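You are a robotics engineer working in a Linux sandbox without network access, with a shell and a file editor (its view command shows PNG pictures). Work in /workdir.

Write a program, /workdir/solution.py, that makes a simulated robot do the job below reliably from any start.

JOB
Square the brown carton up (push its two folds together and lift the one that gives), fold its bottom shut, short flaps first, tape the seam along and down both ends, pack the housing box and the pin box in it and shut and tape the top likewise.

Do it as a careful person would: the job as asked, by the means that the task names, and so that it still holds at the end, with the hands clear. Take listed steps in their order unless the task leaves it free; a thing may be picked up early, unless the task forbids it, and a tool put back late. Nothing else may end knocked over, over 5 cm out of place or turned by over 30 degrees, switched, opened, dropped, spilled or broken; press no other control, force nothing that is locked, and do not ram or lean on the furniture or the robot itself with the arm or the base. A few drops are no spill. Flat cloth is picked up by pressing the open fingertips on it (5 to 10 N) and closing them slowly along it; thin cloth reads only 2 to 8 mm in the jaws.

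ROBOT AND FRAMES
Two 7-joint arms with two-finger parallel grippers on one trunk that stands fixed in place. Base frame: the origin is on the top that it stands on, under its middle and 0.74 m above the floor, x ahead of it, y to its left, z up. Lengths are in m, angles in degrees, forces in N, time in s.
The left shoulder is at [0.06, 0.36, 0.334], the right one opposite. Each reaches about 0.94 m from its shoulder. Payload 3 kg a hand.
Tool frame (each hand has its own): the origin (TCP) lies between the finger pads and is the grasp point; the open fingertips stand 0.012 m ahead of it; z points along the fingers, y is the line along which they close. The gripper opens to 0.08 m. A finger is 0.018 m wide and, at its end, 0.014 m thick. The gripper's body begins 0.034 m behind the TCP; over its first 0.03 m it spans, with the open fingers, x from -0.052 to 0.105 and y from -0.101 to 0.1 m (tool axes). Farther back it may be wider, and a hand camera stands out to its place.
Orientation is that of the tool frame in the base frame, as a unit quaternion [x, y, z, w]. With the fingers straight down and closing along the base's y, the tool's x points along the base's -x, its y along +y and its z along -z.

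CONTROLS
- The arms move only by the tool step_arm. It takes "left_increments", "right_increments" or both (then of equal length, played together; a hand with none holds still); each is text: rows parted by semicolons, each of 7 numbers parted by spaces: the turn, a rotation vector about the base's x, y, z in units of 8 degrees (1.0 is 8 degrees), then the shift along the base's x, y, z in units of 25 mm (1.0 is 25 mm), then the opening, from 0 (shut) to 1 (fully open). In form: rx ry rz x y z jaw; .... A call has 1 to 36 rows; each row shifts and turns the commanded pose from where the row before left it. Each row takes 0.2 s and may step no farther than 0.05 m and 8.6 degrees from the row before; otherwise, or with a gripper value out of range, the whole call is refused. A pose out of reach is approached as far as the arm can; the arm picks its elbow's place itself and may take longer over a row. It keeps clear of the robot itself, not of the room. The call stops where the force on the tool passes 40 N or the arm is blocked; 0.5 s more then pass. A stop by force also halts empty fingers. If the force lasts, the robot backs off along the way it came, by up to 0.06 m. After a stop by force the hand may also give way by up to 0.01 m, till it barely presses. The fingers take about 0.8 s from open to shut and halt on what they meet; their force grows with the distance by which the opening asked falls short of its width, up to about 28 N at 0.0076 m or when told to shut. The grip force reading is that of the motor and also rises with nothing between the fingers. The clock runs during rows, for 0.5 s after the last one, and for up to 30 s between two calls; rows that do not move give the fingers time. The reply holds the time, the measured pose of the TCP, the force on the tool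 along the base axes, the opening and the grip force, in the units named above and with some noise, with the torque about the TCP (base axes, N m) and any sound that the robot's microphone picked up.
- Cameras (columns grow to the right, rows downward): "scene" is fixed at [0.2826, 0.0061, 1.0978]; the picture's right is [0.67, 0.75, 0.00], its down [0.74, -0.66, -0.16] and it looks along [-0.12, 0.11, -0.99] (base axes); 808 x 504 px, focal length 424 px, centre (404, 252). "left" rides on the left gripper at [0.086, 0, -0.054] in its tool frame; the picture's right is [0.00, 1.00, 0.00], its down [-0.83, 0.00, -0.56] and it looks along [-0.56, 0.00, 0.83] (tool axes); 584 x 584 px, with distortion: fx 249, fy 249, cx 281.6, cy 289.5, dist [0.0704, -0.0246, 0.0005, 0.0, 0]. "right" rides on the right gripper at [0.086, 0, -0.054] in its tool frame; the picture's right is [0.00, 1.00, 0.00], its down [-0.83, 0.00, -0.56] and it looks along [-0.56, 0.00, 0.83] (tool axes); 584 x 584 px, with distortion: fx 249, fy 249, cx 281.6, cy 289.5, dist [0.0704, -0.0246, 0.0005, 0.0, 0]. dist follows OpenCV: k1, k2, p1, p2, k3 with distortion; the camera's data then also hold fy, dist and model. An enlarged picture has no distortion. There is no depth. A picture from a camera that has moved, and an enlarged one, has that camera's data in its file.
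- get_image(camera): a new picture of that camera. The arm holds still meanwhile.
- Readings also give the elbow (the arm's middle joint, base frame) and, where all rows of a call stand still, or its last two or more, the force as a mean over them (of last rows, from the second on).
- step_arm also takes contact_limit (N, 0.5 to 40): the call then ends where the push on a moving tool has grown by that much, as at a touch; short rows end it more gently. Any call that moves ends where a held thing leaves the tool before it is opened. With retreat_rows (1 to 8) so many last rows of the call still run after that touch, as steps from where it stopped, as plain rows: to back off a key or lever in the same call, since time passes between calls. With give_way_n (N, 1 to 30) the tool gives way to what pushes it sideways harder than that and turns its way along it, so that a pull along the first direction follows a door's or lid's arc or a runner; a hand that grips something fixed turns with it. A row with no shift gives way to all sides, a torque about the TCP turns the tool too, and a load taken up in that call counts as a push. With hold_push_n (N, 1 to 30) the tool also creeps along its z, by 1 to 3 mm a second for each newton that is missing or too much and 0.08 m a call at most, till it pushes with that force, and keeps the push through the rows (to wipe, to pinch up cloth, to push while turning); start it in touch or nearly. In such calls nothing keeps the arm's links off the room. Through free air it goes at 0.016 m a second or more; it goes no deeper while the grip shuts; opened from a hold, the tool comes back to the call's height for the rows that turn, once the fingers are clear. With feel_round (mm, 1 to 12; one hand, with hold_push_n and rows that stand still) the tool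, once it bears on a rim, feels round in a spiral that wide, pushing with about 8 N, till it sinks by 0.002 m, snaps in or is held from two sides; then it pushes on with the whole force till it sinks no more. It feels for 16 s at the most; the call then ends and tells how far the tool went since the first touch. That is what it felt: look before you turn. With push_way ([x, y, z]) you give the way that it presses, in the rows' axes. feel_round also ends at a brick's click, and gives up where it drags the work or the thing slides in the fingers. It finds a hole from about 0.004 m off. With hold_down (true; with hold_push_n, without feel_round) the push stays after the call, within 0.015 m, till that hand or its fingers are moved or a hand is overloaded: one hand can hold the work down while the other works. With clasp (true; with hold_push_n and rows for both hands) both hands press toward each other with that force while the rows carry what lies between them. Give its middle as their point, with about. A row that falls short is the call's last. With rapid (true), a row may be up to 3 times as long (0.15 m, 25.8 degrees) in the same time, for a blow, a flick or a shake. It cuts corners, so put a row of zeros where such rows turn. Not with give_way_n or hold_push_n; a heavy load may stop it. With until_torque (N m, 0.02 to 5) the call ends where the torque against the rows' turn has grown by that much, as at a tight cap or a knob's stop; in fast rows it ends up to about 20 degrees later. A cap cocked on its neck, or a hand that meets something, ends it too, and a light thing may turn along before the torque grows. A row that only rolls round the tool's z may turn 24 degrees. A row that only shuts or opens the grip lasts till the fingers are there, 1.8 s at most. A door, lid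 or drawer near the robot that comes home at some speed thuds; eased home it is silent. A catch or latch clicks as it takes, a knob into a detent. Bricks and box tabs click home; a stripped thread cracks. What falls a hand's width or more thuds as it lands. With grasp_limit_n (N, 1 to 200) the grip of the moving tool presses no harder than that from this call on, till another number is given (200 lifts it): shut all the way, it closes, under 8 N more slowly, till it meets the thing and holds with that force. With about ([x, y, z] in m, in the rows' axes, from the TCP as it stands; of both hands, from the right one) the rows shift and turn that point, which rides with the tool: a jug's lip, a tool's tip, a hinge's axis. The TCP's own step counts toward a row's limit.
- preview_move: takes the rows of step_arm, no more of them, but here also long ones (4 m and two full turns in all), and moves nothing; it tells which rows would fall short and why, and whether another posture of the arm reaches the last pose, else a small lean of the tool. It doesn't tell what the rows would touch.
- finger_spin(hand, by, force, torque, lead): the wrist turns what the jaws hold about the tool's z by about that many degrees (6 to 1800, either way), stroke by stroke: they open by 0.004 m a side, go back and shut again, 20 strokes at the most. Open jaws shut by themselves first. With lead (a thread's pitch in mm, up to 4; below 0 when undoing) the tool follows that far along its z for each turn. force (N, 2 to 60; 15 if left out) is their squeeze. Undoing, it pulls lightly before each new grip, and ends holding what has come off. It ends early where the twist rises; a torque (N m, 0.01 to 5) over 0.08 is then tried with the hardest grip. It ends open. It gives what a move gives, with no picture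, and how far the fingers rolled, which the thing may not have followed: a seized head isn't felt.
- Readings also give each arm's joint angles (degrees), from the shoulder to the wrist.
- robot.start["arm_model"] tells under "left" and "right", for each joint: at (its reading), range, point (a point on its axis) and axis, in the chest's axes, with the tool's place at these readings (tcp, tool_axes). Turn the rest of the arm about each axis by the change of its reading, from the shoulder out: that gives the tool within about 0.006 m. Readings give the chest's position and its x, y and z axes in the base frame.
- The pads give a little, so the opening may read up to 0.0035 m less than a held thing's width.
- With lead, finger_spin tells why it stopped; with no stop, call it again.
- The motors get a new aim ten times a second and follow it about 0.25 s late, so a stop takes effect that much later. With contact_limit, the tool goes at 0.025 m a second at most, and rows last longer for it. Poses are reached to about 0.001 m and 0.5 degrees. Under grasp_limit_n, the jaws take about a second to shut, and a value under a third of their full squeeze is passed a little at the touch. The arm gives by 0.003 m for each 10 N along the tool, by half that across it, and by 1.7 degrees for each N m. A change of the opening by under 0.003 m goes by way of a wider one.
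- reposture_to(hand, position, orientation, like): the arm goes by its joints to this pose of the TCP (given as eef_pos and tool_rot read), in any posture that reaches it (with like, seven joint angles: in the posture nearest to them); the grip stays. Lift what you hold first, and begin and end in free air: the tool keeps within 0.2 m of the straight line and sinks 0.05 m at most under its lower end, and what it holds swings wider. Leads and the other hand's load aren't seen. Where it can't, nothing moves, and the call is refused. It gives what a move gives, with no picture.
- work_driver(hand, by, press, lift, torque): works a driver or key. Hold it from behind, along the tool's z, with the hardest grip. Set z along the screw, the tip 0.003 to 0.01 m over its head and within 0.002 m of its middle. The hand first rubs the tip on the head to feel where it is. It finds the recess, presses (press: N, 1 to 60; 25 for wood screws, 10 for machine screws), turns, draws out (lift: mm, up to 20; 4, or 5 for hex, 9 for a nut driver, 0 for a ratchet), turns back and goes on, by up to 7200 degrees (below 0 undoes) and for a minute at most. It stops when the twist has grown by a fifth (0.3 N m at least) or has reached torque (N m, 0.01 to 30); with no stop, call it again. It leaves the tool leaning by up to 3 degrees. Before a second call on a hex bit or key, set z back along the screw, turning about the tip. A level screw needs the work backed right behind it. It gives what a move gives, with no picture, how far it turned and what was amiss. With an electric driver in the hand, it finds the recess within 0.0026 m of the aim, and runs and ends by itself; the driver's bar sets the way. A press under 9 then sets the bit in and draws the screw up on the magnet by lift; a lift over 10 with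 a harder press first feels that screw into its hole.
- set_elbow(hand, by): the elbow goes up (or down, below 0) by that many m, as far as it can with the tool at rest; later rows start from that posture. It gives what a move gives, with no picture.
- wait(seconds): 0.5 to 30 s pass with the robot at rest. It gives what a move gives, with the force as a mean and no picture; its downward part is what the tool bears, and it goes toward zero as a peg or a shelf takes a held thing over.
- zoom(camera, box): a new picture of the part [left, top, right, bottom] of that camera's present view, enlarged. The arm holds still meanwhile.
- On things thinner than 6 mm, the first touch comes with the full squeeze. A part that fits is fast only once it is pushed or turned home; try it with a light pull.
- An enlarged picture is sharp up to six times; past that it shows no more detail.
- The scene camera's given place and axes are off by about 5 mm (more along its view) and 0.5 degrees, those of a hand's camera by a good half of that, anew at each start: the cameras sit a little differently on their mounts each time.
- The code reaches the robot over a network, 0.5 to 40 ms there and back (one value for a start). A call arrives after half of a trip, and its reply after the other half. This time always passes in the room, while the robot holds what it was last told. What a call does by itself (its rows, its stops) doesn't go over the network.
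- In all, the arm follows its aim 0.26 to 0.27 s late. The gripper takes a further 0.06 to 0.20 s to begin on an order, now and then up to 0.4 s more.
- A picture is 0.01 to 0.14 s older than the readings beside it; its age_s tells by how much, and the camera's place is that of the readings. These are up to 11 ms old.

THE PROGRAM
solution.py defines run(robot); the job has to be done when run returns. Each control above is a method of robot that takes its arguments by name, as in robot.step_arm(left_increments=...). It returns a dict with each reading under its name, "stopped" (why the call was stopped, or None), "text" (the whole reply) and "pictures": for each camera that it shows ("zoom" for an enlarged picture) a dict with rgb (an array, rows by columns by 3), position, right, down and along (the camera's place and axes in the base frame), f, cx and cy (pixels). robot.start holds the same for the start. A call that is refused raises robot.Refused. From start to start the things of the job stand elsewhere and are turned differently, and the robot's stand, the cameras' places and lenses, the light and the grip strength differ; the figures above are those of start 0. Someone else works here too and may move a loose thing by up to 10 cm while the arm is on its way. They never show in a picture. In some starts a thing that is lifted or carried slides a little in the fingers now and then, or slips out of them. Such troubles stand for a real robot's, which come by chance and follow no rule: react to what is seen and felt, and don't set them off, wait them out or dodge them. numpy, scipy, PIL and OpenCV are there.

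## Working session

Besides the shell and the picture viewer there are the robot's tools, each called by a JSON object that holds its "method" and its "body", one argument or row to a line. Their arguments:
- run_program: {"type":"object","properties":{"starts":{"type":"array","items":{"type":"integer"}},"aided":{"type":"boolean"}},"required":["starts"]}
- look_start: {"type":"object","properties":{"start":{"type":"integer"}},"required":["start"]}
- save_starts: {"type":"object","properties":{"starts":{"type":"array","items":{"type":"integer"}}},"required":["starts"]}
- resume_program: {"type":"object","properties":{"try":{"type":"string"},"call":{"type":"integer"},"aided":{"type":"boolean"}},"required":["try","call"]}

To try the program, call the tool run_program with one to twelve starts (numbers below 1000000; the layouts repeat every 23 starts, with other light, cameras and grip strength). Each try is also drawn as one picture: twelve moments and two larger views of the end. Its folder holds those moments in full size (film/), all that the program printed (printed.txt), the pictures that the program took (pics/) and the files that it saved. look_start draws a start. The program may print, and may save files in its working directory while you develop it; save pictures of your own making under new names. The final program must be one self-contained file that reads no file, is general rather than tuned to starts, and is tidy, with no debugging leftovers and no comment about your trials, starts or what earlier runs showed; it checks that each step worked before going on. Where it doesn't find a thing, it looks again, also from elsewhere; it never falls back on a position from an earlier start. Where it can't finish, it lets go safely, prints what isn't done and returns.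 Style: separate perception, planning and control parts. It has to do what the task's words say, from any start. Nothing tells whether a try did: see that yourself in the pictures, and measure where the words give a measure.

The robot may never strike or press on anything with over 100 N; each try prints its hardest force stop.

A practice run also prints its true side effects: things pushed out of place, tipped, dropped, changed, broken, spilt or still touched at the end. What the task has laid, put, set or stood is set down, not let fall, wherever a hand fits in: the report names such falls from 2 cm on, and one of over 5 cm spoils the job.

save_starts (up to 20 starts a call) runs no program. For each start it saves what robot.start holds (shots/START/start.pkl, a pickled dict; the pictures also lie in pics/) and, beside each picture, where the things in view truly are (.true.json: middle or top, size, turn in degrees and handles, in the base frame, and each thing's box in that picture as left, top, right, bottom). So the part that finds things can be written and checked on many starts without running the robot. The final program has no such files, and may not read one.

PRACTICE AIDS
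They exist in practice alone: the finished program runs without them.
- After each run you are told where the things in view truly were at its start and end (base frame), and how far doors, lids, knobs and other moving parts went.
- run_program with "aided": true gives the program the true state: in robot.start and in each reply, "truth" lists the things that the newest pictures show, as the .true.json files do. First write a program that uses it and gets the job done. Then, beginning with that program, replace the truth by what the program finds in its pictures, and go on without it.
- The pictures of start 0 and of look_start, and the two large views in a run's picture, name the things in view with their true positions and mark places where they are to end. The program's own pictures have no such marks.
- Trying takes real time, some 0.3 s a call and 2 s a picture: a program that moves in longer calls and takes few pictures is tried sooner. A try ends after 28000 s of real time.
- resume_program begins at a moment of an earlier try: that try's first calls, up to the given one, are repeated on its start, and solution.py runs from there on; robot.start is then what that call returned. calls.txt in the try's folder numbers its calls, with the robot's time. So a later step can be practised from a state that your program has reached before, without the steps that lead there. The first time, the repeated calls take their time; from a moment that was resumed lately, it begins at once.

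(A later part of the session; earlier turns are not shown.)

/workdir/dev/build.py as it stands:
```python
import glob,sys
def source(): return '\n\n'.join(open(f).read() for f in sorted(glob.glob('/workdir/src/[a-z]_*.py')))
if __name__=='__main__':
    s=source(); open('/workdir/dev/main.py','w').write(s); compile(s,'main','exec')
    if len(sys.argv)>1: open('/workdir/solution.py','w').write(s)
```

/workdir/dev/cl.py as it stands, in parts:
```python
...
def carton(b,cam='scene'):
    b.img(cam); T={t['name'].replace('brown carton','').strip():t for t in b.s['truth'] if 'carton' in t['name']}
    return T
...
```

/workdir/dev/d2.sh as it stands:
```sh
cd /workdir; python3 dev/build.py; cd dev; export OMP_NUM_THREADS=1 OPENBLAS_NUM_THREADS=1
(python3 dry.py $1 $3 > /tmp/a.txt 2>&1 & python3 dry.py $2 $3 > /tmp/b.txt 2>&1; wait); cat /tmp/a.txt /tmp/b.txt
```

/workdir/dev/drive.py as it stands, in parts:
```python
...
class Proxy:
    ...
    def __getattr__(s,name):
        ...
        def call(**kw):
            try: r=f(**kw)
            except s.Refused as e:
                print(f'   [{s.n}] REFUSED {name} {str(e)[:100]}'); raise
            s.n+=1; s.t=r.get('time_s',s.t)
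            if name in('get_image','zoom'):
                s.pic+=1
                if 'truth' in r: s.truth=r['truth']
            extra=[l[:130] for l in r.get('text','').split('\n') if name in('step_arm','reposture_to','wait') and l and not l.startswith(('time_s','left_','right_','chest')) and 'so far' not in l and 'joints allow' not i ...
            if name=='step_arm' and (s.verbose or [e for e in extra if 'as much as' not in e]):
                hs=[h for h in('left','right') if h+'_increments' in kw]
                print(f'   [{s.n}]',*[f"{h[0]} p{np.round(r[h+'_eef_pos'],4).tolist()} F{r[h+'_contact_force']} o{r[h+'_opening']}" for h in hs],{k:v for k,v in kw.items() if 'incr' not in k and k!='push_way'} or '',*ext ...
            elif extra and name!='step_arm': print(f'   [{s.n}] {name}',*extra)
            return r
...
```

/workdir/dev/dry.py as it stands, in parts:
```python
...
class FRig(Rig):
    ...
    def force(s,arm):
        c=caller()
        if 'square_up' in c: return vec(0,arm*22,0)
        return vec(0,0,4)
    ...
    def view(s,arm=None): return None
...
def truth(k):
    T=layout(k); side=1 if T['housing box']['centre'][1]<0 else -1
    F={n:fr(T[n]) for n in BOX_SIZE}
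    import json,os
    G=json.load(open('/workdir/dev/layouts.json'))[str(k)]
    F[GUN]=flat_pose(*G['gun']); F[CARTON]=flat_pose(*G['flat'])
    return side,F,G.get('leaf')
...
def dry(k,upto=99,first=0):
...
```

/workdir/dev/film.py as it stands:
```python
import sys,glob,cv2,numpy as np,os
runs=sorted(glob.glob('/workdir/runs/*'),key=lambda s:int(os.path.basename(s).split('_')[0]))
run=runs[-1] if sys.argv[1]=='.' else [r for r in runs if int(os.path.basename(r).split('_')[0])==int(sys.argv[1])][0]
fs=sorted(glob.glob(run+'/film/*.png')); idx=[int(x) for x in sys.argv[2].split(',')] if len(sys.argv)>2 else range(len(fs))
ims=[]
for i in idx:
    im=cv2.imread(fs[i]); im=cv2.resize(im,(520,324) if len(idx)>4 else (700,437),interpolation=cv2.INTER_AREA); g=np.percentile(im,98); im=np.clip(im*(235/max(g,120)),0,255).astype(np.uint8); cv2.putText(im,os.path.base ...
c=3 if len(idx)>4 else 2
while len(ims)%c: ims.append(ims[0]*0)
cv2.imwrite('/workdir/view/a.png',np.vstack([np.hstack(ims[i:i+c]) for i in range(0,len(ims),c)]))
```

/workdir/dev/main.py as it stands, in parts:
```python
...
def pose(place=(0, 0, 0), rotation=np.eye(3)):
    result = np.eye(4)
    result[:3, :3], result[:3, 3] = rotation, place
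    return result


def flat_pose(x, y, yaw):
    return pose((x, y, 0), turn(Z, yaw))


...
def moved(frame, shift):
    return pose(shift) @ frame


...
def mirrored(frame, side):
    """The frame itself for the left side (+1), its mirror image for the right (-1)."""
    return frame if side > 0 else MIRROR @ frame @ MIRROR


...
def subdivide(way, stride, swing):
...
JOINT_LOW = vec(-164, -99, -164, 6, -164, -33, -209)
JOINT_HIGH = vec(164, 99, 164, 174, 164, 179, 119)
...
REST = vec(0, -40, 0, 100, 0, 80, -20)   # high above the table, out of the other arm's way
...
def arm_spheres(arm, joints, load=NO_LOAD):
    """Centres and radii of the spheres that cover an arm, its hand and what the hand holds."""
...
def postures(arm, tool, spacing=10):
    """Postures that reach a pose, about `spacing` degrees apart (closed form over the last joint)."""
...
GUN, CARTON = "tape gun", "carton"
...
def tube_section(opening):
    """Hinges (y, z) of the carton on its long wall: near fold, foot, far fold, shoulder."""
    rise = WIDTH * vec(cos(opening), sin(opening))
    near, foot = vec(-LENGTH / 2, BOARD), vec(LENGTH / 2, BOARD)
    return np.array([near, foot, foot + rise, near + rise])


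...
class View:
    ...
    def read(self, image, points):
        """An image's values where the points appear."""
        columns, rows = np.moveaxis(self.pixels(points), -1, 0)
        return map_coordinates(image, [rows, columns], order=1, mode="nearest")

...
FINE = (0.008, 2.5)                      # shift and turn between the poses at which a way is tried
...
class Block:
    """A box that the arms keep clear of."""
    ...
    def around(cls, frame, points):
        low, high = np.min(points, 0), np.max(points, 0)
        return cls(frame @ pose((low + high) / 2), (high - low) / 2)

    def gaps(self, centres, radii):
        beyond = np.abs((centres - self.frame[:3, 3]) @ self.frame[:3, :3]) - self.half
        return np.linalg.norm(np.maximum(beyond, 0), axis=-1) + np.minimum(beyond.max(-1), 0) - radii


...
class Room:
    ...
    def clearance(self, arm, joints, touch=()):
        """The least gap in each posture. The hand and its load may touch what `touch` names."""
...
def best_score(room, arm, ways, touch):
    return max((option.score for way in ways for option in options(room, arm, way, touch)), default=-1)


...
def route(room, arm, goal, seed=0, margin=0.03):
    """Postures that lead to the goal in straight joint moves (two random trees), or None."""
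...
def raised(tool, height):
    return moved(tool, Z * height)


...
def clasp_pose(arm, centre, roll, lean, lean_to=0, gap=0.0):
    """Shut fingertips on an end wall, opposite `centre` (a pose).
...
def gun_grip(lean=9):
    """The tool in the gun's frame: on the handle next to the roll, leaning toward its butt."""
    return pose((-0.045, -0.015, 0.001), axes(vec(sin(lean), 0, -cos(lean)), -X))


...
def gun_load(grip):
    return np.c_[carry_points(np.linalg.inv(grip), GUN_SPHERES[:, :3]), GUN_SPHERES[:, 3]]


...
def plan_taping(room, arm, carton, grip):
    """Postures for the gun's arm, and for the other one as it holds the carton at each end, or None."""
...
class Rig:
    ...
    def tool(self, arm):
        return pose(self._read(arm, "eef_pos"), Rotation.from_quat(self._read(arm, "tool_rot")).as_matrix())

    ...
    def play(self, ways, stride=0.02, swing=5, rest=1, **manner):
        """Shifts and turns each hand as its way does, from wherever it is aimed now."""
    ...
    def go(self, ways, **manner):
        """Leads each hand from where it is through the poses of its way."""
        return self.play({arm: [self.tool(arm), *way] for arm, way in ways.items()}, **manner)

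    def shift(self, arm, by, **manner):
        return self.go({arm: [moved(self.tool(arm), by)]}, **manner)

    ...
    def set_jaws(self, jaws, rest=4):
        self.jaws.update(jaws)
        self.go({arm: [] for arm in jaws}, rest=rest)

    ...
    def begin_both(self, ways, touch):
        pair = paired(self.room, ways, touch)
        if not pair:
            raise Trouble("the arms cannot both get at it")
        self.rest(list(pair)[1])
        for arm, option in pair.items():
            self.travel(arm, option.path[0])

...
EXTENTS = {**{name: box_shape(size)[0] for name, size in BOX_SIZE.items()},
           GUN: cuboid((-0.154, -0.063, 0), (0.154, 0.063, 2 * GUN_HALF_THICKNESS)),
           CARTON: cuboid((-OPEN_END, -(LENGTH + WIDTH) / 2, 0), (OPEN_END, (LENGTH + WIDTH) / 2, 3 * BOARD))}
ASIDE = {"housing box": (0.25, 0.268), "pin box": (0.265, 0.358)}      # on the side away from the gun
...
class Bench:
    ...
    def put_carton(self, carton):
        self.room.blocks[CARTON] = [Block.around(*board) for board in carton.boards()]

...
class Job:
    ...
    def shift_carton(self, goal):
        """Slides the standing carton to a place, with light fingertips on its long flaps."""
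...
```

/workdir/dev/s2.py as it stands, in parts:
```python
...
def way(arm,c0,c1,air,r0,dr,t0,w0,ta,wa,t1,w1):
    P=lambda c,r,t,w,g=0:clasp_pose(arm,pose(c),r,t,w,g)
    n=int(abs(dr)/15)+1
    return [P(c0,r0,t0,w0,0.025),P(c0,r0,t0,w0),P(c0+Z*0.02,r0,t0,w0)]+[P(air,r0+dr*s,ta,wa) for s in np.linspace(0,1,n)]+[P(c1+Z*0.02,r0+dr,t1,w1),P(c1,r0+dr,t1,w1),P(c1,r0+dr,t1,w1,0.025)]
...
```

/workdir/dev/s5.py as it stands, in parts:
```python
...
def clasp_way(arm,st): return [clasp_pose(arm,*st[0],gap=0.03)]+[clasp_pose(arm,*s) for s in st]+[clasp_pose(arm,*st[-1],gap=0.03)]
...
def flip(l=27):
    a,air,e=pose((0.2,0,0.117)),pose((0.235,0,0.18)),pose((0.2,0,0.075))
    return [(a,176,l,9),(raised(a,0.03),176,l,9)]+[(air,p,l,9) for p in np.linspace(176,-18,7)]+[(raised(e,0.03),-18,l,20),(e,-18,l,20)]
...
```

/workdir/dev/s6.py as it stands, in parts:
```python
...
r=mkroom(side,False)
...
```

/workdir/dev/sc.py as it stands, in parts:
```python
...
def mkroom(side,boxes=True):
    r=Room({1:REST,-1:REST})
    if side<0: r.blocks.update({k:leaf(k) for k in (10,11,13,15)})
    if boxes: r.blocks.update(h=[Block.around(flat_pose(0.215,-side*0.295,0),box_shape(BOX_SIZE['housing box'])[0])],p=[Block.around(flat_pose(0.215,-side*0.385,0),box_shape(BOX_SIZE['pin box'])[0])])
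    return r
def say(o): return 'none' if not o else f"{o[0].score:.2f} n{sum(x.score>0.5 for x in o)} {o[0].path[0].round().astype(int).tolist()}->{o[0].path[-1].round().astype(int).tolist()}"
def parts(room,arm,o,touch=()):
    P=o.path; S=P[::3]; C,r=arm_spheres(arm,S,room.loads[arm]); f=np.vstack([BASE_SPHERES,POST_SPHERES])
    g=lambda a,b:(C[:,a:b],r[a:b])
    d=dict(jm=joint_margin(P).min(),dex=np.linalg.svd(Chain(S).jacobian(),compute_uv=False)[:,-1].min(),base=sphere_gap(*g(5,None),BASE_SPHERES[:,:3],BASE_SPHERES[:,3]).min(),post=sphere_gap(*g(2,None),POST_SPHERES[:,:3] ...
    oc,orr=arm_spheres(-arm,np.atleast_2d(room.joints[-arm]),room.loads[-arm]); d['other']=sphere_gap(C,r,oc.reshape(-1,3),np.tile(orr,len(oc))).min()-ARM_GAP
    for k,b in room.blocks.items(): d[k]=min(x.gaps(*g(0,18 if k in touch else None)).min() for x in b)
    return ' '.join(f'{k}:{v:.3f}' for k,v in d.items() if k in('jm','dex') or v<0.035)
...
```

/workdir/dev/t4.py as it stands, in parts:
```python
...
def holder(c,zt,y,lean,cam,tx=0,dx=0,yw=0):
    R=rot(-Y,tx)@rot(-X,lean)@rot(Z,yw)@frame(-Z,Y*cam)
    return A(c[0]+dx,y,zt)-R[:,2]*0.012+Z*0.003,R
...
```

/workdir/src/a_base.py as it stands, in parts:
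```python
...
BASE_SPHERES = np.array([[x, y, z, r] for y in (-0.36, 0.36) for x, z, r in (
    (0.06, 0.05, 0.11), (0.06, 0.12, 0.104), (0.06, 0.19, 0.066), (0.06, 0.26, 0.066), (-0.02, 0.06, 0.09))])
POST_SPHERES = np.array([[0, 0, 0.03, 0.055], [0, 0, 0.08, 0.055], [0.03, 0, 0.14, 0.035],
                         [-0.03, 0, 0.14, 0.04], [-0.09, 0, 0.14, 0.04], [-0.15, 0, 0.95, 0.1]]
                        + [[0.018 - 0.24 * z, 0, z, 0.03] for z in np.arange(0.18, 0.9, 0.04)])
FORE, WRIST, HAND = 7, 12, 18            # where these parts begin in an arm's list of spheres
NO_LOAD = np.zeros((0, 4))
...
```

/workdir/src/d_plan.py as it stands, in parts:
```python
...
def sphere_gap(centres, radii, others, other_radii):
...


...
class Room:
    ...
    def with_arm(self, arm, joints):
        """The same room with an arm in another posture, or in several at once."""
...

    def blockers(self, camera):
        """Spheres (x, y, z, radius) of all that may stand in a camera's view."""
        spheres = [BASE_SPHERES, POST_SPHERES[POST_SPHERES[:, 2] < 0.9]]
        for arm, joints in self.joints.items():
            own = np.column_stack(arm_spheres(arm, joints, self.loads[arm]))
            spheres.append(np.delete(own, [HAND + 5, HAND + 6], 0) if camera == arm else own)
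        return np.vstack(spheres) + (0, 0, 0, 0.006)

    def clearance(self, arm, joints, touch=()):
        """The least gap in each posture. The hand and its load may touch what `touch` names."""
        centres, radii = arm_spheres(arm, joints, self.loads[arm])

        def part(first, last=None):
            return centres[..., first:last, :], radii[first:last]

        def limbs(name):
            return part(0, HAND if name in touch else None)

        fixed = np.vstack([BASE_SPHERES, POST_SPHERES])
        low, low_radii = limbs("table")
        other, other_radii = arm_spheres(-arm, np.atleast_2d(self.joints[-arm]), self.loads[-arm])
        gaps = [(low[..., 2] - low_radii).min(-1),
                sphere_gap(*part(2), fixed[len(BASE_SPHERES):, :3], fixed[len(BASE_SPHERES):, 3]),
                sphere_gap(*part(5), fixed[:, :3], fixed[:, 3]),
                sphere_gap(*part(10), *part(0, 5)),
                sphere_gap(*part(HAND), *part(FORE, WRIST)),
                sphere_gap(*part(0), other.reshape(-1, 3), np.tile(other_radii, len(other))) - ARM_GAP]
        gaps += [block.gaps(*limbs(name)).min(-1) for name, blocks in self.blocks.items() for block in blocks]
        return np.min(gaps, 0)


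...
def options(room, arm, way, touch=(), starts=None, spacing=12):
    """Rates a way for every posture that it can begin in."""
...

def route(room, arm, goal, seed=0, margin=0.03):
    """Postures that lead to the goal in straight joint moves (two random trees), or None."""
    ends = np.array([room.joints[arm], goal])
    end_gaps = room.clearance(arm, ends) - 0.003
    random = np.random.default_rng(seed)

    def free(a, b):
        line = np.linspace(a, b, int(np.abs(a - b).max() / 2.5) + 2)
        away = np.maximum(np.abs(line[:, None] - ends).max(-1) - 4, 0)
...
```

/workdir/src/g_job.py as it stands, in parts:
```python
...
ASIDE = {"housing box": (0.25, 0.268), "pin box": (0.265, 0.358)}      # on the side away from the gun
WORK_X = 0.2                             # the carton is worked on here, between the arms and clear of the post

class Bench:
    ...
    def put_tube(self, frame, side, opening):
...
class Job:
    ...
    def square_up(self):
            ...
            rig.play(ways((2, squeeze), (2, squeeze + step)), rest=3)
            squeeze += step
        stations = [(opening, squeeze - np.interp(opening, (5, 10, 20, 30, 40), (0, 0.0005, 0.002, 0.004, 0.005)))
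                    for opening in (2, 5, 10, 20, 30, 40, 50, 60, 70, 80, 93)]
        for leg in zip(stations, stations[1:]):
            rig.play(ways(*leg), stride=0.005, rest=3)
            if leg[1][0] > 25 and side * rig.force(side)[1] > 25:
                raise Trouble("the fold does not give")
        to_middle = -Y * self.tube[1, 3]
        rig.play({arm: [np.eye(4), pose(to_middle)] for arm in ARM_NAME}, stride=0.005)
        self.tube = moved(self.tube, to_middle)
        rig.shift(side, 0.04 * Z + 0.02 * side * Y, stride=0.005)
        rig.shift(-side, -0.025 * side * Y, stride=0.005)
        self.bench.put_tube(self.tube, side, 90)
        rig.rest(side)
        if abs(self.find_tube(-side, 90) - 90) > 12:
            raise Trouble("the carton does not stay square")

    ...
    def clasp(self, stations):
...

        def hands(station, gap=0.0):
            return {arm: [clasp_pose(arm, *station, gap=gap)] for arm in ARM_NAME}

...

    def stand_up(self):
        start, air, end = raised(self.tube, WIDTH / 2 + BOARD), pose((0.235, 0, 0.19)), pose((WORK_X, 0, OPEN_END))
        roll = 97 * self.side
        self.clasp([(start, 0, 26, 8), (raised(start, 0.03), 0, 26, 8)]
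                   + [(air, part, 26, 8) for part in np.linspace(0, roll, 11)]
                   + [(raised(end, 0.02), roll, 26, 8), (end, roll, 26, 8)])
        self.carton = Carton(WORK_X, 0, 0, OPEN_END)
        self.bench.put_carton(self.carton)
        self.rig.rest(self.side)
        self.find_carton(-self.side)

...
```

```bash
cd /workdir/dev; cat s2.py s5.py s6.py; cat > s9.py <<'E'
from dry import *
job=dry(0,8); r=job.room; side=job.side
p=plan_taping(r,side,job.carton,gun_grip()); job.bench.put_carton(replace(job.carton,bends=dict.fromkeys(job.carton.bends,90)))
r.loads[side]=gun_load(gun_grip())
counts=np.cumsum([len(subdivide(l,*FINE))-1 for l in p.legs.values()]); print(counts, p.holder.path[-1].round(), p.backstop.path[0].round(),(np.linalg.inv(job.carton.frame)@p.backstop.way[-1]).round(2))
r.joints[side]=p.gun.path[counts[3]]; r.joints[-side]=p.holder.path[-3]; t=time.time(); print('leave',route(r,-side,REST) is not None,time.time()-t)
for i in np.linspace(counts[3],counts[4],6).astype(int):
    r.joints[side]=p.gun.path[i]; r.joints[-side]=REST; t=time.time(); print(i,r.clearance(-side,np.array([REST,p.backstop.path[0]])),route(r,-side,p.backstop.path[0]) is not None,time.time()-t)
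E
python3 s9.py
```

```text
from sc import *
def way(arm,c0,c1,air,r0,dr,t0,w0,ta,wa,t1,w1):
    P=lambda c,r,t,w,g=0:clasp_pose(arm,pose(c),r,t,w,g)
    n=int(abs(dr)/15)+1
    return [P(c0,r0,t0,w0,0.025),P(c0,r0,t0,w0),P(c0+Z*0.02,r0,t0,w0)]+[P(air,r0+dr*s,ta,wa) for s in np.linspace(0,1,n)]+[P(c1+Z*0.02,r0+dr,t1,w1),P(c1,r0+dr,t1,w1),P(c1,r0+dr,t1,w1,0.025)]
if __name__=='__main__':
 for side in (1,-1):
  r=mkroom(side)
  for t,w in ((10,0),(18,0),(26,0),(18,30),(26,30)):
    for r0 in (0,180):
      print('roll',side,t,w,r0,*[best(r,arm,way(arm,vec(0.2,0,0.09),vec(0.2,0,0.137),vec(0.235,0,0.19),r0,97*side,t,w,t,w,t,w),['table']) for arm in ((-1,) if side>0 else (1,-1))],sep=' | ')
from sc import *
side=-1
def clasp_way(arm,st): return [clasp_pose(arm,*st[0],gap=0.03)]+[clasp_pose(arm,*s) for s in st]+[clasp_pose(arm,*st[-1],gap=0.03)]
def roll(side):
    a,air,e=pose((0.2,0,0.09)),pose((0.235,0,0.19)),pose((0.2,0,0.137)); r=97*side
    return [(a,0,26,0),(raised(a,0.03),0,26,0)]+[(air,p,26,0) for p in np.linspace(0,r,5)]+[(raised(e,0.02),r,26,0),(e,r,26,0)]
def flip(l=27):
    a,air,e=pose((0.2,0,0.117)),pose((0.235,0,0.18)),pose((0.2,0,0.075))
    return [(a,176,l,9),(raised(a,0.03),176,l,9)]+[(air,p,l,9) for p in np.linspace(176,-18,7)]+[(raised(e,0.03),-18,l,20),(e,-18,l,20)]
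if __name__=='__main__':
  r=mkroom(side,False)
  for x,y,yaw in [(0.23,0.25,-30),(0.24,0.27,-20),(0.24,0.29,0),(0.255,0.29,0),(0.24,0.39,0),(0.25,0.39,0),(0.26,0.39,0),(0.245,0.40,10)]:
    for n in ('housing box',):
        g=flat_pose(x,-side*y,-side*yaw); r.blocks['b']=[Block.around(g,box_shape(BOX_SIZE[n])[0])]
        o=sorted([k for w in box_ways(g,BOX_SIZE[n],pose((0.2,0,0.03)),(0.23,)) for k in options(r,side,w,('b','table'))],key=lambda o:-o.score)
        print(x,y,yaw,f'{o[0].score:.2f}',parts(r,side,o[0],('b','table')))
        for st in (roll(side),flip()): print('      ',best(r,-side,clasp_way(-side,st)).split(']')[-1],options(r,-side,clasp_way(-side,st))[0].score.round(2))
from s5 import *
side=-1
def roll(side,lt=0,l=26):
    a,air,e=pose((0.2,0,0.09)),pose((0.235,0,0.19)),pose((0.2,0,0.137)); r=97*side
    return [(a,0,l,lt),(raised(a,0.03),0,l,lt)]+[(air,p,l,lt) for p in np.linspace(0,r,5)]+[(raised(e,0.02),r,l,lt),(e,r,l,lt)]
def sc(r,arm,w,t=()):
    o=options(r,arm,w,t); return f'{o[0].score:.2f} '+parts(r,arm,o[0],t) if o else 'none'
r=mkroom(side,False)
for lt in (0,8,15): print(lt,[sc(r,a,clasp_way(a,roll(s,lt))) for a in (1,-1) for s in (1,-1)])
for n,c in (('housing box',[(0.225,0.27,-30),(0.225,0.28,-25),(0.24,0.29,-20),(0.24,0.29,0),(0.255,0.3,0)]),('pin box',[(0.24,0.39,0),(0.255,0.39,0),(0.255,0.40,10)])):
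  for x,y,yaw in c:
        g=flat_pose(x,-side*y,-side*yaw); r.blocks['b']=[Block.around(g,box_shape(BOX_SIZE[n])[0])]
        o=sorted([k for w in box_ways(g,BOX_SIZE[n],pose((0.2,0,0.03)),(0.23,)) for k in options(r,side,w,('b','table'))],key=lambda o:-o.score)
        print(n,x,y,yaw,f'{o[0].score:.2f}' if o else None,'|',[sc(r,-side,clasp_way(-side,st))[:4] for st in (roll(side),roll(side,10),roll(-side,10),flip())])
== 0 side 1 7s
   stand_up/clasp/begin_both/paired 0.20 jm:5.809 dex:0.116 base:0.014 htab:0.034 housing box:0.006 pin box:0.015
[  2  13  19  25  97 101 107 115 124 127] [-21.  59. 103. 145. -57. 101.   9.] [ -12.   19.  102.  137.  -52.   61. -146.] [[-0.    0.91  0.42 -0.06]
 [ 1.    0.    0.    0.08]
 [ 0.    0.42 -0.91  0.21]
 [ 0.    0.    0.    1.  ]]
leave True 0.056380510330200195
25 [0.122 0.006] False 2.264993190765381
39 [ 0.122 -0.034] True 0.5098650455474854
53 [ 0.122 -0.064] True 0.24808406829833984
68 [ 0.122 -0.041] False 2.034646511077881
82 [0.122 0.019] False 2.0194954872131348
97 [0.066 0.028] False 1.9119927883148193
```

```bash
cd /workdir; python3 - <<'E'
s=open('src/d_plan.py').read()
i=s.index('def route(')
s=s[:i]+'''def route(room, arm, goal, seed=0):
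    """Postures that lead to the goal in straight joint moves, with all the room there is, or None."""
    for margin in (0.03, 0.018, 0.01, 0.005):
        if path := _grow_trees(room, arm, goal, margin, np.random.default_rng(seed)):
            return path
    return None


def _grow_trees(room, arm, goal, margin, random):
    """Grows a random tree from each end till they see each other, and cuts the path's corners."""
    ends = np.array([room.joints[arm], goal])
    end_gaps = room.clearance(arm, ends) - 0.003

    def free_part(a, b):
        """The postures on the line from a to b, as far as they are clear, and whether that is all."""
        line = np.linspace(a, b, int(np.abs(a - b).max() / 2.5) + 2)
        away = np.maximum(np.abs(line[:, None] - ends).max(-1) - 4, 0)
        clear = room.clearance(arm, line) >= np.minimum(margin, (end_gaps + 0.0008 * away).min(1))
        return (line, True) if clear.all() else (line[:max(clear.argmin() - 1, 0)], False)

    def extend(tree, lure):
        branch = tree[np.linalg.norm(np.array([branch[-1] for branch in tree]) - lure, axis=1).argmin()]
        line, whole = free_part(branch[-1], lure)
        if len(line) < 2:
            return None, False
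        tree.append(branch + [line[-1]])
        return tree[-1], whole

    if free_part(*ends)[1]:
        return [goal]
    trees = [[[ends[0]]], [[ends[1]]]]
    for i in range(1200):
        own, other = trees[i % 2], trees[1 - i % 2]
        lure = own[random.integers(len(own))][-1] + random.normal(0, random.uniform(5, 35), 7)
        branch, _ = extend(own, np.clip(lure, JOINT_LOW + 5, JOINT_HIGH - 5))
        reply, met = extend(other, branch[-1]) if branch else (None, False)
        if met:
            path = (branch + reply[-2::-1])[::-1 if i % 2 else 1]
            for _ in range(80):
                first, last = np.sort(random.integers(0, len(path), 2))
                if last > first + 1 and free_part(path[first], path[last])[1]:
                    path = path[:first + 1] + path[last:]
            return path[1:]
    return None
'''
open('src/d_plan.py','w').write(s)
E
python3 dev/build.py; cd dev; sed -i 's/np.linspace(counts\[3\],counts\[4\],6).astype(int)/[counts[4]]*3/; s/route(r,-side,p.backstop.path\[0\]) is not None/len(route(r,-side,p.backstop.path[0],np.random.randint(99)) or [])/' s9.py; python3 s9.py | tail -4
cat > s10.py <<'E'
from dry import *
from s5 import flip,clasp_way
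job=dry(15,10); r=job.room
job.shift_carton(flat_pose(0.2,0,0)); print(job.carton)
for arm in (1,-1):
    w=clasp_way(arm,flip()); rr=r.with_arm(-arm,REST)
    o=options(rr,arm,w,(CARTON,),starts=postures(arm,w[0],8)); print(say(o),parts(rr,arm,o[0],(CARTON,)))
E
python3 s10.py | tail -3
```

```text
leave True 0.0894474983215332
97 [0.066 0.028] 5 4.48003888130188
97 [0.066 0.028] 7 7.382537126541138
97 [0.066 0.028] 5 4.2740797996521
Carton(x=np.float64(0.2), y=np.float64(0.0), yaw=np.float64(0.0), middle=0.1365, shear=0.0, bends={'+y': 90, '-y': 90, '+x': 90, '-x': 90})
-0.11 n0 [100, 90, -65, 163, 106, 169, -183]->[91, 74, -61, 162, 101, 146, 9] jm:6.784 dex:0.070 base:0.016 post:0.006 fold:0.023 htab:0.015 housing box:-0.010 pin box:0.022 carton:0.000
0.50 n8 [71, 40, -58, 162, 80, 118, -186]->[76, 52, -56, 161, 89, 122, 7] jm:8.202 dex:0.052 base:0.016 htab:0.015 tape gun:0.024
```

```bash
cd /workdir/dev; cat > s10.py <<'E'
from dry import *
from s5 import clasp_way
def flip(below,r0,lt,y=0,l=27):
    a,air,e=pose((0.2,y,0.1365-below)),pose((0.235,y,0.18)),pose((0.2,y,0.056+below))
    return [(a,r0,l,9),(raised(a,0.03),r0,l,9)]+[(air,p,l,9) for p in np.linspace(r0,r0-194,7)]+[(raised(e,0.03),r0-194,l,lt),(e,r0-194,l,lt)]
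rooms=[]
for side in (1,-1):
    r=mkroom(side,False)
    for n in ASIDE: r.blocks[n]=[Block.around(mirrored(flat_pose(*ASIDE[n],0),-side),EXTENTS[n])]
    rooms.append((r,side))
for below in (0.019,0.028):
  for r0 in (176,184):
    for lt in (20,30):
      out=[]
      for r,side in rooms:
        for arm in (-side,side):
          w=clasp_way(arm,flip(below,r0,lt)); o=options(r,arm,w,starts=postures(arm,w[0],8)); out.append(f'{o[0].score:.2f}')
          if side==-1 and arm==1: pp=parts(r,arm,o[0])
      print(below,r0,lt,out,pp)
E
python3 s10.py
```

```text
0.019 176 20 ['-0.33', '0.52', '-0.33', '0.51'] jm:1.646 dex:0.097 base:0.012 self:0.019 htab:0.016 housing box:-0.010 pin box:0.020
0.019 176 30 ['-0.33', '0.39', '-0.33', '0.39'] jm:0.794 dex:0.095 base:0.012 self:0.019 htab:0.016 housing box:-0.010 pin box:0.031
0.019 184 20 ['-0.15', '0.51', '-0.15', '0.50'] jm:0.237 dex:0.053 base:0.016 htab:0.015 housing box:-0.005 pin box:0.020
0.019 184 30 ['-0.15', '0.39', '-0.15', '0.39'] jm:0.237 dex:0.053 base:0.016 htab:0.015 housing box:-0.005 pin box:0.031
0.028 176 20 ['-0.38', '0.22', '-0.38', '0.22'] jm:2.631 dex:0.048 base:0.016 htab:0.007 housing box:-0.011 pin box:0.028
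0.028 176 30 ['-0.38', '0.22', '-0.38', '0.22'] jm:2.631 dex:0.048 base:0.016 htab:0.007 housing box:-0.011
0.028 184 20 ['-0.18', '0.21', '-0.18', '0.21'] jm:0.762 dex:0.119 base:0.005 self:0.018 htab:0.006 housing box:-0.006 pin box:0.028
0.028 184 30 ['-0.18', '0.21', '-0.18', '0.21'] jm:-2.013 dex:0.109 base:0.005 self:0.018 htab:0.006 housing box:-0.006
```

```bash
cd /workdir/dev; cat >> s10.py <<'E'
r,side=rooms[1]; w=clasp_way(1,flip(0.019,176,20)); r2=mkroom(-1,False); o=options(r2,1,w)[0]; C,rr=arm_spheres(1,o.path)
g=r.blocks['housing box'][0].gaps(C,rr); 
for t in (0,4,len(g)-5,len(g)-1): i=g[t].argmin(); print(t,i,g[t,i].round(3),C[t,i].round(3),rr[i])
E
sed -i 's/^for below in (0.019,0.028)/for below in ()/' s10.py; python3 s10.py
```

```text
0 23 -0.01 [0.231 0.232 0.036] 0.02
4 23 0.019 [0.231 0.202 0.036] 0.02
107 25 0.017 [0.226 0.21  0.051] 0.02
111 25 0.001 [0.226 0.24  0.051] 0.02
```

```bash
cd /workdir; python3 - <<'E'
s=open('src/g_job.py').read()
i=s.index('        def hands(station'); j=s.index('    def stand_up')
s=s[:i]+'''        def off(arm, station):
            return raised(clasp_pose(arm, *station, gap=0.016), 0.012)

        ways = {arm: [clasp_pose(arm, *station) for station in stations] for arm in ARM_NAME}
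        rig.set_jaws(dict.fromkeys(ARM_NAME, 0))
        rig.begin_both({arm: [off(arm, stations[0]), *way, off(arm, stations[-1])] for arm, way in ways.items()}, (CARTON,))
        rig.go({arm: [clasp_pose(arm, *stations[0], gap=gap) for gap in (0.008, 0.002)] for arm in ARM_NAME}, stride=0.004)
        rig.go({arm: [] for arm in ARM_NAME}, rest=10, clasp=True, hold_push_n=10)
        rig.play(ways, stride=0.01, clasp=True, hold_push_n=10)
        rig.go({arm: [moved(rig.tool(arm), arm * Y * 0.008), moved(rig.tool(arm), arm * Y * 0.018 + Z * 0.012)]
                for arm in ARM_NAME}, stride=0.004)

'''+s[j:]
open('src/g_job.py','w').write(s)
E
sh dev/d2.sh 0,1 15,13
```

```text
== 0 side 1 36s
   fold_short_flaps/crease_flap 0.20 jm:3.257 dex:0.110 self:0.024 carton:0.014
   plan 0.48
   pack_boxes/carry_box 0.10 jm:13.609 dex:0.053 base:0.028 other:0.012 housing box:-0.010 pin box:0.003 carton:-0.001
   pack_boxes/carry_box 0.10 jm:13.609 dex:0.053 base:0.029 other:0.012 housing box:-0.002 pin box:0.003 carton:0.006
   !pack_boxes/carry_box err0.000 jm16 gap-0.000
   !pack_boxes/carry_box err0.000 jm14 gap-0.000
   fold_short_flaps/fold_flap 0.28 jm:4.409 dex:0.109 self:0.024 carton:0.031
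   fold_short_flaps/crease_flap 0.28 jm:4.427 dex:0.126 post:0.009 pin box:0.033 carton:0.014
   plan 0.67
== 1 side 1 20s
   fold_short_flaps/crease_flap 0.20 jm:3.257 dex:0.110 self:0.024 carton:0.014
   plan 0.48
   !tape_seam/take_gun err0.000 jm13 gap-0.005
   return_gun -0.17 jm:-0.786 dex:0.029 base:-0.005
   FAIL 9 put the tape gun back: the left arm cannot get at it
== 15 side -1 39s
   park_boxes/carry_box 0.10 jm:41.180 dex:0.097 base:0.020 other:0.030 housing box:-0.010 pin box:0.003
   park_boxes/carry_box 0.10 jm:41.180 dex:0.097 base:0.020 other:0.032 housing box:-0.002 pin box:0.003
   fold_short_flaps/crease_flap 0.20 jm:3.257 dex:0.110 self:0.024 carton:0.014
   plan 0.85
   pack_boxes/carry_box 0.10 jm:16.984 dex:0.059 base:0.028 other:0.024 housing box:-0.010 pin box:0.003 carton:0.005
   pack_boxes/carry_box 0.10 jm:16.984 dex:0.059 base:0.029 other:0.024 housing box:-0.002 pin box:0.003 carton:-0.002
   !pack_boxes/carry_box err0.000 jm20 gap-0.001
   !pack_boxes/carry_box err0.000 jm17 gap-0.001
   fold_short_flaps/fold_flap 0.28 jm:4.409 dex:0.109 self:0.024 carton:0.031
   fold_short_flaps/crease_flap 0.28 jm:4.427 dex:0.126 post:0.009 pin box:0.033 carton:0.014
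   plan 0.39
== 13 side -1 42s
   fold_short_flaps/crease_flap 0.20 jm:3.257 dex:0.110 self:0.024 carton:0.014
   plan 0.75
   tape_seam/take_gun/free_gun 0.25 jm:5.174 dex:0.064 base:0.006 tape gun:0.001
   tape_seam/take_gun 0.22 jm:6.339 dex:0.016 base:0.007 tape gun:-0.030
   !tape_seam/take_gun err0.006 jm4 gap0.006
   return_gun 0.22 jm:6.339 dex:0.016 base:0.007 leaflet:0.015
   pack_boxes/carry_box 0.10 jm:16.984 dex:0.059 base:0.028 other:0.024 housing box:-0.010 pin box:0.003 carton:0.005
   pack_boxes/carry_box 0.10 jm:16.984 dex:0.059 base:0.029 other:0.024 housing box:-0.002 pin box:0.003 carton:-0.002
   !pack_boxes/carry_box err0.000 jm20 gap-0.001
   !pack_boxes/carry_box err0.000 jm17 gap-0.001
   fold_short_flaps/fold_flap 0.28 jm:4.409 dex:0.109 self:0.024 carton:0.031
   fold_short_flaps/crease_flap 0.28 jm:4.427 dex:0.126 post:0.009 pin box:0.033 carton:0.014
   plan 0.17
```

```bash
cd /workdir; python3 - <<'E'
s=open('src/d_plan.py').read()
s=s.replace('''        fixed = np.vstack([BASE_SPHERES, POST_SPHERES])
        low, low_radii = limbs("table")
''','''        low, low_radii = limbs("table")
        foot_margin = FOOT_GAP * (np.arange(len(radii)) < LOAD)
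''')
s=s.replace('''                sphere_gap(*part(2), fixed[len(BASE_SPHERES):, :3], fixed[len(BASE_SPHERES):, 3]),
                sphere_gap(*part(5), fixed[:, :3], fixed[:, 3]),
''','''                sphere_gap(*part(2), POST_SPHERES[:, :3], POST_SPHERES[:, 3]),
                sphere_gap(centres[..., 5:, :], (radii + foot_margin)[5:], BASE_SPHERES[:, :3], BASE_SPHERES[:, 3]),
''')
s=s.replace("FINE = ","FOOT_GAP = 0.016                         # and this far from their feet, though not what they hold\nFINE = ",1)
open('src/d_plan.py','w').write(s)
s=open('src/a_base.py').read()
s=s.replace("(0.06, 0.05, 0.11), (0.06, 0.12, 0.104), (0.06, 0.19, 0.066), (0.06, 0.26, 0.066), (-0.02, 0.06, 0.09))])","(0.06, 0.05, 0.094), (0.06, 0.12, 0.088), (0.06, 0.19, 0.056), (0.06, 0.26, 0.056), (-0.02, 0.06, 0.08))])")
s=s.replace("FORE, WRIST, HAND = 7, 12, 18            # where","FORE, WRIST, HAND, LOAD = 7, 12, 18, 29  # where")
open('src/a_base.py','w').write(s)
s=open('src/d_plan.py').read()
s=s.replace("spheres = [BASE_SPHERES, POST","spheres = [BASE_SPHERES + (0, 0, 0, FOOT_GAP), POST")
open('src/d_plan.py','w').write(s)
E
sed -i 's/base=sphere_gap(\*g(5,None),BASE_SPHERES\[:,:3\],BASE_SPHERES\[:,3\]).min()/base=sphere_gap(*g(5,29),BASE_SPHERES[:,:3],BASE_SPHERES[:,3]).min()-FOOT_GAP/' dev/sc.py
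python3 dev/build.py; cat > solution.py <<'E'
import sys; sys.path.insert(0,'/workdir/dev')
import drive
def run(robot): drive.run(robot,until=7)
E
```

```text
(no output)
```

{"method": "run_program", "body": {
  "starts": [0],
  "aided": true
}}

```text
start 0: the program ran to its end; ended at 226 s after 119 calls; force stops 0; side effects: none; picture: runs/053_start0/film.png
truly, at the start (base frame, m): housing box middle [0.196, -0.172, 0.015], turned -57.0 degrees; brown carton inside top [0.16, 0.165, 0.089], turned 90.0 degrees; pin box middle [0.043, -0.122, 0.02], turned -80.0 degrees; brown carton back bottom flap middle [0.209, 0.335, 0.012], turned to 0.0 degrees (shut 90.0, open 0.0)
truly, at the end (base frame, m): housing box middle [0.25, -0.267, 0.015], turned -179.0 degrees; brown carton inside top [0.23, -0.042, 0.089], turned 91.0 degrees; pin box middle [0.265, -0.359, 0.02], turned -180.0 degrees
truly, parts that move: brown carton back bottom flap turns from 90 (shut) to 0 (open) degrees: 0 at the start, 0 to 0 on the way, 0 at the end; brown carton left bottom flap turns from 90 (shut) to 0 (open) degrees: 0 at the start, 0 to 0.3 on the way, 0.3 at the end; brown carton front bottom flap turns from 90 (shut) to 0 (open) degrees: 0 at the start, 0 to 0.1 on the way, 0.1 at the end; brown carton left wall turns from 90 (shut) to 0 (open) degrees: 2 at the start, 2 to 88.4 on the way, 28.2 at the end; brown carton left top flap turns from 90 (shut) to 0 (open) degrees: 0 at the start, 0 to 0 on the way, 0 at the end; brown carton front top flap turns from 90 (shut) to 0 (open) degrees: 0 at the start, 0 to 0.4 on the way, 0.3 at the end; brown carton back wall turns from 90 (shut) to 0 (open) degrees: 178 at the start, 91.6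 to 178 on the way, 151.8 at the end; brown carton back top flap turns from 90 (shut) to 0 (open) degrees: 0 at the start, 0 to 0 on the way, 0 at the end
== 0 look the table over call 0 t 0
== 1 set the boxes aside call 21 t 34
   [27|pic5] find_box [0.198, -0.171, 122.668] a1.00 v1.00 | housingbox:[0.196, -0.172, 0.015],-57.0
   [38|pic6] find_box [0.043, -0.124, 99.253] a1.00 v1.00 | pinbox:[0.043, -0.122, 0.02],-80.0
   [45] plan left 0.47 [-8, 59, 86, 130, -67, 68, 36]
   [51|pic7] find_box [0.201, -0.122, 99.203] a1.00 v1.00 | pinbox:[0.199, -0.124, 0.02],-80.0
   [51] plan left 0.47 [-7, 55, 85, 131, -64, 65, 35]
   [51] plan left 0.47 [-7, 55, 85, 131, -64, 65, 35]
== 2 draw the flat carton to the middle call 58 t 112
   [61] plan right 0.49 [76, 8, 5, 104, -1, 68, -54]
   [64|pic8] find_flat_carton [0.116, 0.253, -0.083] a0.75 v0.73 | fB:0 fT:0 inside:[0.16, 0.165, 0.089],90.0 kB:0 kT:0 kW:178 lB:0 lT:0 lW:2
   [75|pic9] find_flat_carton [0.199, 0.052, -4.514] a0.85 v0.96 | fB:0 fT:0 inside:[0.239, -0.039, 0.089],86.0 kB:0 kT:0 kW:178 lB:0 lT:0 lW:2
   [84|pic10] find_flat_carton [0.202, 0.048, -2.963] a0.86 v0.98 | fB:0 fT:0 inside:[0.244, -0.041, 0.089],87.0 kB:0 kT:0 kW:178 lB:0 lT:0 lW:2
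== 3 square the carton up call 84 t 161
   [119|pic11] fit_tube [0.195, 0.025, 2.476, 86.076] a0.25 v1.00 | inside:[0.23, -0.042, 0.089],91.0
Trouble: the carton is not where it was left.
   [119] plan right NONE best -9.00
Trouble: the arms cannot both get at it.
   [119] plan right NONE best -9.00
Trouble: the arms cannot both get at it.
   [119] plan right NONE best -9.00
Trouble: the arms cannot both get at it.
FAILED                                                                           ~~~~~~~~~~~^^^^^^^^^^^^^
  File "/workdir/dev/main.py", line 1223, in attempt
    return step()
  File "/workdir/dev/main.py", line 1325, in square_up
    rig.begin_both({arm: [raised(way[0], 0.05), *way] for arm, way in plan.items()}, (CARTON, "table"))
    ~~~~~~~~~~~~~~^^^^^^^^^^^^^^^^^^^^^^^^^^^^^^^^^^^^^^^^^^^^^^^^^^^^^^^^^^^^^^^^^^^^^^^^^^^^^^^^^^^^^
  File "/workdir/dev/main.py", line 1084, in begin_both
    raise Trouble("the arms cannot both get at it")
main.Trouble: the arms cannot both get at it
```

```bash
cd /workdir; cat dev/sq.py | head -50; ls runs/026_start0; cat runs/026_start0/printed.txt | cut -c1-220 | tail -40; cat runs/026_start0/solution.py 2>/dev/null
```

```text
from lib import *
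def sq_pose(B,u,phi,psi,tA,tC,sq=0.0):
    """B: hinge on table (3-vector). returns (pA,RA),(pC,RC)"""
    c=lambda a:np.cos(np.radians(a)); s=lambda a:np.sin(np.radians(a))
    out=0.004+0.004*s(phi)
    Ac=B+0.24*(-u*c(psi)+Z*s(psi))+Z*0.006; Cc=B+0.17*(u*c(phi-psi)+Z*s(phi-psi))+Z*0.006
    d=unit(Cc-Ac); Ac=Ac-d*(out-sq); Cc=Cc+d*(out-sq)
    RA=frame(-Z*c(tA)+u*s(tA),-u); RC=frame(-Z*c(tC)-u*s(tC),u)
    return (Ac+RA@A(0.009,0,-0.004),RA),(Cc+RC@A(0.009,0,-0.004),RC)
def sched(phi):
    e=max(0,phi-36); psi=0.7*e; return psi,0.3*e,max(0,psi-36)
co=lambda a:np.cos(np.radians(a)); si=lambda a:np.sin(np.radians(a))
def handC(Ah,u,f,sq,tx=25,to=12,o=0.08,dz=0):
    """outer pad against fold C. Ah: hinge A on the table"""
    v=np.cross(u,Z); v=v if v[0]>0 else -v
    Rb=frame(-Z,-v); R=rot(np.cross(Z,u),to)@rot(np.cross(Z,v),tx)@Rb
    sg=np.sign(R[:,1]@u)
    C=Ah+u*(0.24+0.17*co(f)+0.004*si(f)-sq)+Z*(0.004+0.17*si(f)+dz)
    return C-R@A(0,sg*o/2,0.0095),R
def inner_tip(p,R,u,o=0.08): return p+R@A(0,-np.sign(R[:,1]@u)*(o/2+0.004),0.012)
def handA(Ah,u,f,sq):
    z=0.014+0.03*np.clip((f-55)/30,0,1); back=max(0.009,0.052+0.004/si(f)-(z+0.034-0.004)*co(f)/si(f)) if f>30 else 0.009
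    return Ah-u*(back-sq)+Z*z,frame(-Z,-u)
def walls(Ah,u,f):
    v=np.cross(u,Z); d=u*co(f)+Z*si(f); Rd=np.column_stack([d,v,np.cross(d,v)]); Ru=np.column_stack([u,v,np.cross(u,v)])
    return [(Ah+d*0.085,Rd,A(0.085,0.135,0.004)),(Ah+d*0.17+u*0.12+Z*0.004,Ru,A(0.12,0.135,0.004))]
def handC(Ah,u,f,sq,tx=30,to=0,dv=-0.02,dz=0):
    """back of the shut fingers against fold C"""
    v=np.cross(u,Z); v=v if v[0]>0 else -v
    R=rot(np.cross(Z,u),to)@rot(np.cross(Z,v),tx)@frame(-Z,-v); sg=np.sign(R[:,1]@u)
    C=Ah+v*dv+u*(0.24+0.17*co(f)+0.004*si(f)-sq)+Z*(0.006+0.17*si(f)+dz)
    return C-R@A(0,-sg*0.012,0.006),R
def handA(Ah,u,f,sq,tx=0,dv=0):
    v=np.cross(u,Z); v=v if v[0]>0 else -v
    z=0.014+0.012*si(tx)+0.03*np.clip((f-55)/30,0,1); back=max(0.009,0.052+0.004/si(f)-(z+0.034-0.004)*co(f)/si(f)) if f>30 else 0.009
    return Ah-u*(back-sq)+Z*z+v*dv,rot(np.cross(Z,v),tx)@frame(-Z,-u)
def handC(Ah,u,f,sq,tx=33,dv=0.01,dz=0,yw=80):
    """shut fingers against fold C, swinging round as it rises"""
    v=np.cross(u,Z); v=v if v[0]>0 else -v
    a=yw*np.clip((f-15)/65,0,1); w=v*co(a)-u*si(a)     # towards the wrist
    R=frame(-w*si(tx)-Z*co(tx),-w)
    C=Ah+v*dv+u*(0.24+0.17*co(f)+0.004*si(f)-sq)+Z*(0.006+0.17*si(f)+dz)
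    tip=C-R@A(0,0,0.004)
    side=0.012*co(a)+0.009/co(tx)*si(a)
    return tip+u*side,R
calls.txt
film
film.png
pics
printed.txt
solution.py
[1]  l p [0.2737 0.0429 0.1819] F [ 2.4  9.2 12.2] T [0.04, 0.07, -0.06] o 0.0 21.8 q [84, 4, -22, 137, -12, 71, -17]  
[2] A away l F[2.  1.8 6.9] e[-1. -2. -1.] q[84, 4, -22, 137, -12, 71, -17] r F[-0.9  0.1 -0.1] e[-199.    7.  -32.] q[26, 11, -18, 166, -134, -5, 57] 
     C:[0.24, -0.097, 0.002],88.0,0 fBf:-0.0 ftf:0.0 kBf:0.0 ktf:0.0 kw:93.5 lBf:0.4 ltf:0.3 lw:86.5 rBf:-0.0 rtf:-0.0 rw:86.5
95 [0.3 7.  5.6] [0.04, 0.05, -0.03]
105 [0.9 2.9 0.6] [0.07, 0.01, -0.02]
     C:[0.241, -0.067, 0.011],87.0,5 fBf:-0.0 ftf:0.0 kBf:0.0 ktf:0.0 kw:69.2 lBf:1.2 ltf:0.3 lw:110.8 rBf:-0.0 rtf:-0.0 rw:110.8
115 [-1.3  5.6  5.9] [0.12, 0.1, -0.09]
125 [-1.3  8.1  8.7] [-0.34, 0.1, -0.16]
130 [0.5 5.9 6.6] [-0.26, 0.06, 0.0]
     C:[0.244, -0.051, 0.033],87.0,15 fBf:-0.0 ftf:0.4 kBf:-0.6 ktf:0.0 kw:45.0 lBf:1.0 ltf:0.3 lw:135.0 rBf:-0.0 rtf:-0.0 rw:135.0
120 [-1.   5.7  4.9] [-0.19, 0.06, -0.08]
110 [1.  3.1 0.6] [0.02, -0.02, -0.06]
100 [-0.1  0.1  3.3] [0.0, 0.06, -0.02]
     C:[0.242, -0.064, 0.014],88.0,6 fBf:-0.0 ftf:0.4 kBf:-0.4 ktf:0.0 kw:65.2 lBf:1.0 ltf:0.3 lw:114.8 rBf:-0.0 rtf:-0.0 rw:114.8
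95 [-1.7 -1.5  8.6] [-0.04, 0.08, 0.01]
90 [-2.8 -1.3 12.1] [-0.07, 0.17, 0.0]
     C:[0.242, -0.065, 0.002],88.0,0 fBf:-0.0 ftf:0.4 kBf:-0.4 ktf:0.0 kw:80.7 lBf:1.0 ltf:0.2 lw:99.3 rBf:-0.0 rtf:-0.0 rw:99.3
     C:[0.242, -0.065, 0.002],88.0,0 fBf:-0.0 ftf:0.4 kBf:-0.4 ktf:0.0 kw:90.0 lBf:1.0 ltf:0.2 lw:90.0 rBf:-0.0 rtf:-0.0 rw:90.0
     C:[0.242, -0.065, 0.002],88.0,0 fBf:-0.0 ftf:0.4 kBf:-0.4 ktf:0.0 kw:90.0 lBf:1.0 ltf:0.2 lw:90.0 rBf:-0.0 rtf:-0.0 rw:90.0
     C:[0.242, -0.065, 0.002],88.0,0 fBf:-0.0 ftf:0.4 kBf:-0.4 ktf:0.0 kw:90.0 lBf:1.0 ltf:0.2 lw:90.0 rBf:-0.0 rtf:-0.0 rw:90.0
import sys; sys.path.insert(0,'/workdir/dev')
from sq import *
def run(robot):
    b=Bot(robot); d=Duo(b); b.jaw['left']=0; b.jaw['right']=0.75
    u=A(co(87),si(87),0)
    b.wait(0.5); b.show('left')
    d.go(right=[(d.c['right'][0]-u*0.02,None),(d.c['right'][0]-u*0.02+X*0.2+Z*0.03,None)],v=0.01); d.brief('A away'); ang(b)
    p0=d.c['left'][0]; arc=lambda f:0.17*(u*co(f)+Z*si(f))
    for f in (95,105,115,125,130,120,110,100,95,90):
        d.mv('left',p0+arc(f)-arc(87),v=0.005,settle=3); print(f,b.F('left'),b.s['left_wrist_torque'])
        if f in(105,130,100,90): ang(b)
    d.rel('left',Z*0.04+u*0.02,v=0.005); ang(b); b.wait(10); ang(b); b.wait(30); ang(b)
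```

```bash
cd /workdir; sed -n 1,400p runs/053_start0/calls.txt | sed -n 95,122p | cut -c1-200; python3 dev/film.py 053 8,9,10,11
```

```text
95 180.1 s step_arm
96 182.0 s step_arm
97 184.1 s step_arm
98 185.5 s step_arm
99 186.8 s step_arm
100 188.3 s step_arm
101 190.0 s step_arm
102 192.3 s step_arm
103 194.7 s step_arm
104 197.0 s step_arm
105 199.3 s step_arm
106 201.6 s step_arm
107 204.2 s step_arm
108 206.7 s step_arm
109 209.4 s step_arm
110 211.7 s step_arm
111 214.2 s step_arm
112 216.0 s step_arm
113 217.7 s reposture_to
114 219.6 s reposture_to
115 221.1 s reposture_to
116 222.8 s reposture_to
117 224.6 s reposture_to
118 226.2 s reposture_to
119 226.2 s get_image
```

```bash
cd /workdir; python3 - <<'E'
s=open('src/g_job.py').read()
i=s.index('        to_middle = -Y * self.tube'); j=s.index('        self.bench.put_tube(self.tube, side, 90)')
s=s[:i]+'''        rig.go({-side: [moved(rig.tool(-side), -side * Y * 0.01), moved(rig.tool(-side), -side * Y * 0.035 + Z * 0.02)]}, stride=0.005)
        corner = [self.tube @ mirrored(pose(np.r_[0, tube_section(opening)[2]]), side) for opening in (93, 97, OVERBEND, 97, 93)]
        rig.play({side: corner[:3]}, stride=0.004, rest=3)
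        rig.view()
        print("over", rig.force(side), rig.tool(side)[:3, 3])
        rig.play({side: corner[2:]}, stride=0.004)
        rig.shift(side, 0.04 * Z + 0.02 * side * Y, stride=0.005)
'''+s[j:]
s=s.replace("WORK_X = 0.2 ","OVERBEND = 101\nWORK_X = 0.2 ")
open('src/g_job.py','w').write(s)
s=open('dev/drive.py').read()
s=s.replace("                if 'truth' in r: s.truth=r['truth']\n","                if 'truth' in r: s.truth=r['truth']\n                if kw.get('camera')=='scene': print(f'   [{s.n}|pic{s.pic}] scene',truth('carton'))\n")
open('dev/drive.py','w').write(s)
E
python3 dev/build.py; sed -i 's/drive.run(robot.*)/drive.run(robot,resume=(53,3),until=7)/' solution.py; cd dev; cat > s10.py <<'E'
from dry import *
from s5 import clasp_way
for side in (1,-1):
  r=mkroom(side,False)
  for n in ASIDE: r.blocks[n]=[Block.around(mirrored(flat_pose(*ASIDE[n],0),-side),EXTENTS[n])]
  for x in (0.19,0.2,0.215):
    out=[]
    for y in (-0.04,-0.02,0,0.02,0.04):
        a,air,e=pose((x,side*y,0.089)),pose((0.235,0,0.19)),pose((0.2,0,0.137)); rr=97*side
        st=[(a,0,26,8),(raised(a,0.03),0,26,8)]+[(air,p,26,8) for p in np.linspace(0,rr,5)]+[(raised(e,0.02),rr,26,8),(e,rr,26,8)]
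        out.append(min(best_score(r,arm,[[clasp_pose(arm,*st[0],gap=0.016)]+[clasp_pose(arm,*s) for s in st]],()) for arm in (1,-1)))
    print(side,x,np.round(out,2))
E
python3 s10.py
```

```text
1 0.19 [-1.    0.23  0.44  0.32 -1.  ]
1 0.2 [0.14 0.23 0.44 0.43 0.28]
1 0.215 [0.14 0.15 0.43 0.43 0.43]
-1 0.19 [-1.    0.23  0.44  0.32 -1.  ]
-1 0.2 [0.14 0.23 0.37 0.36 0.28]
-1 0.215 [0.14 0.15 0.34 0.34 0.34]
```

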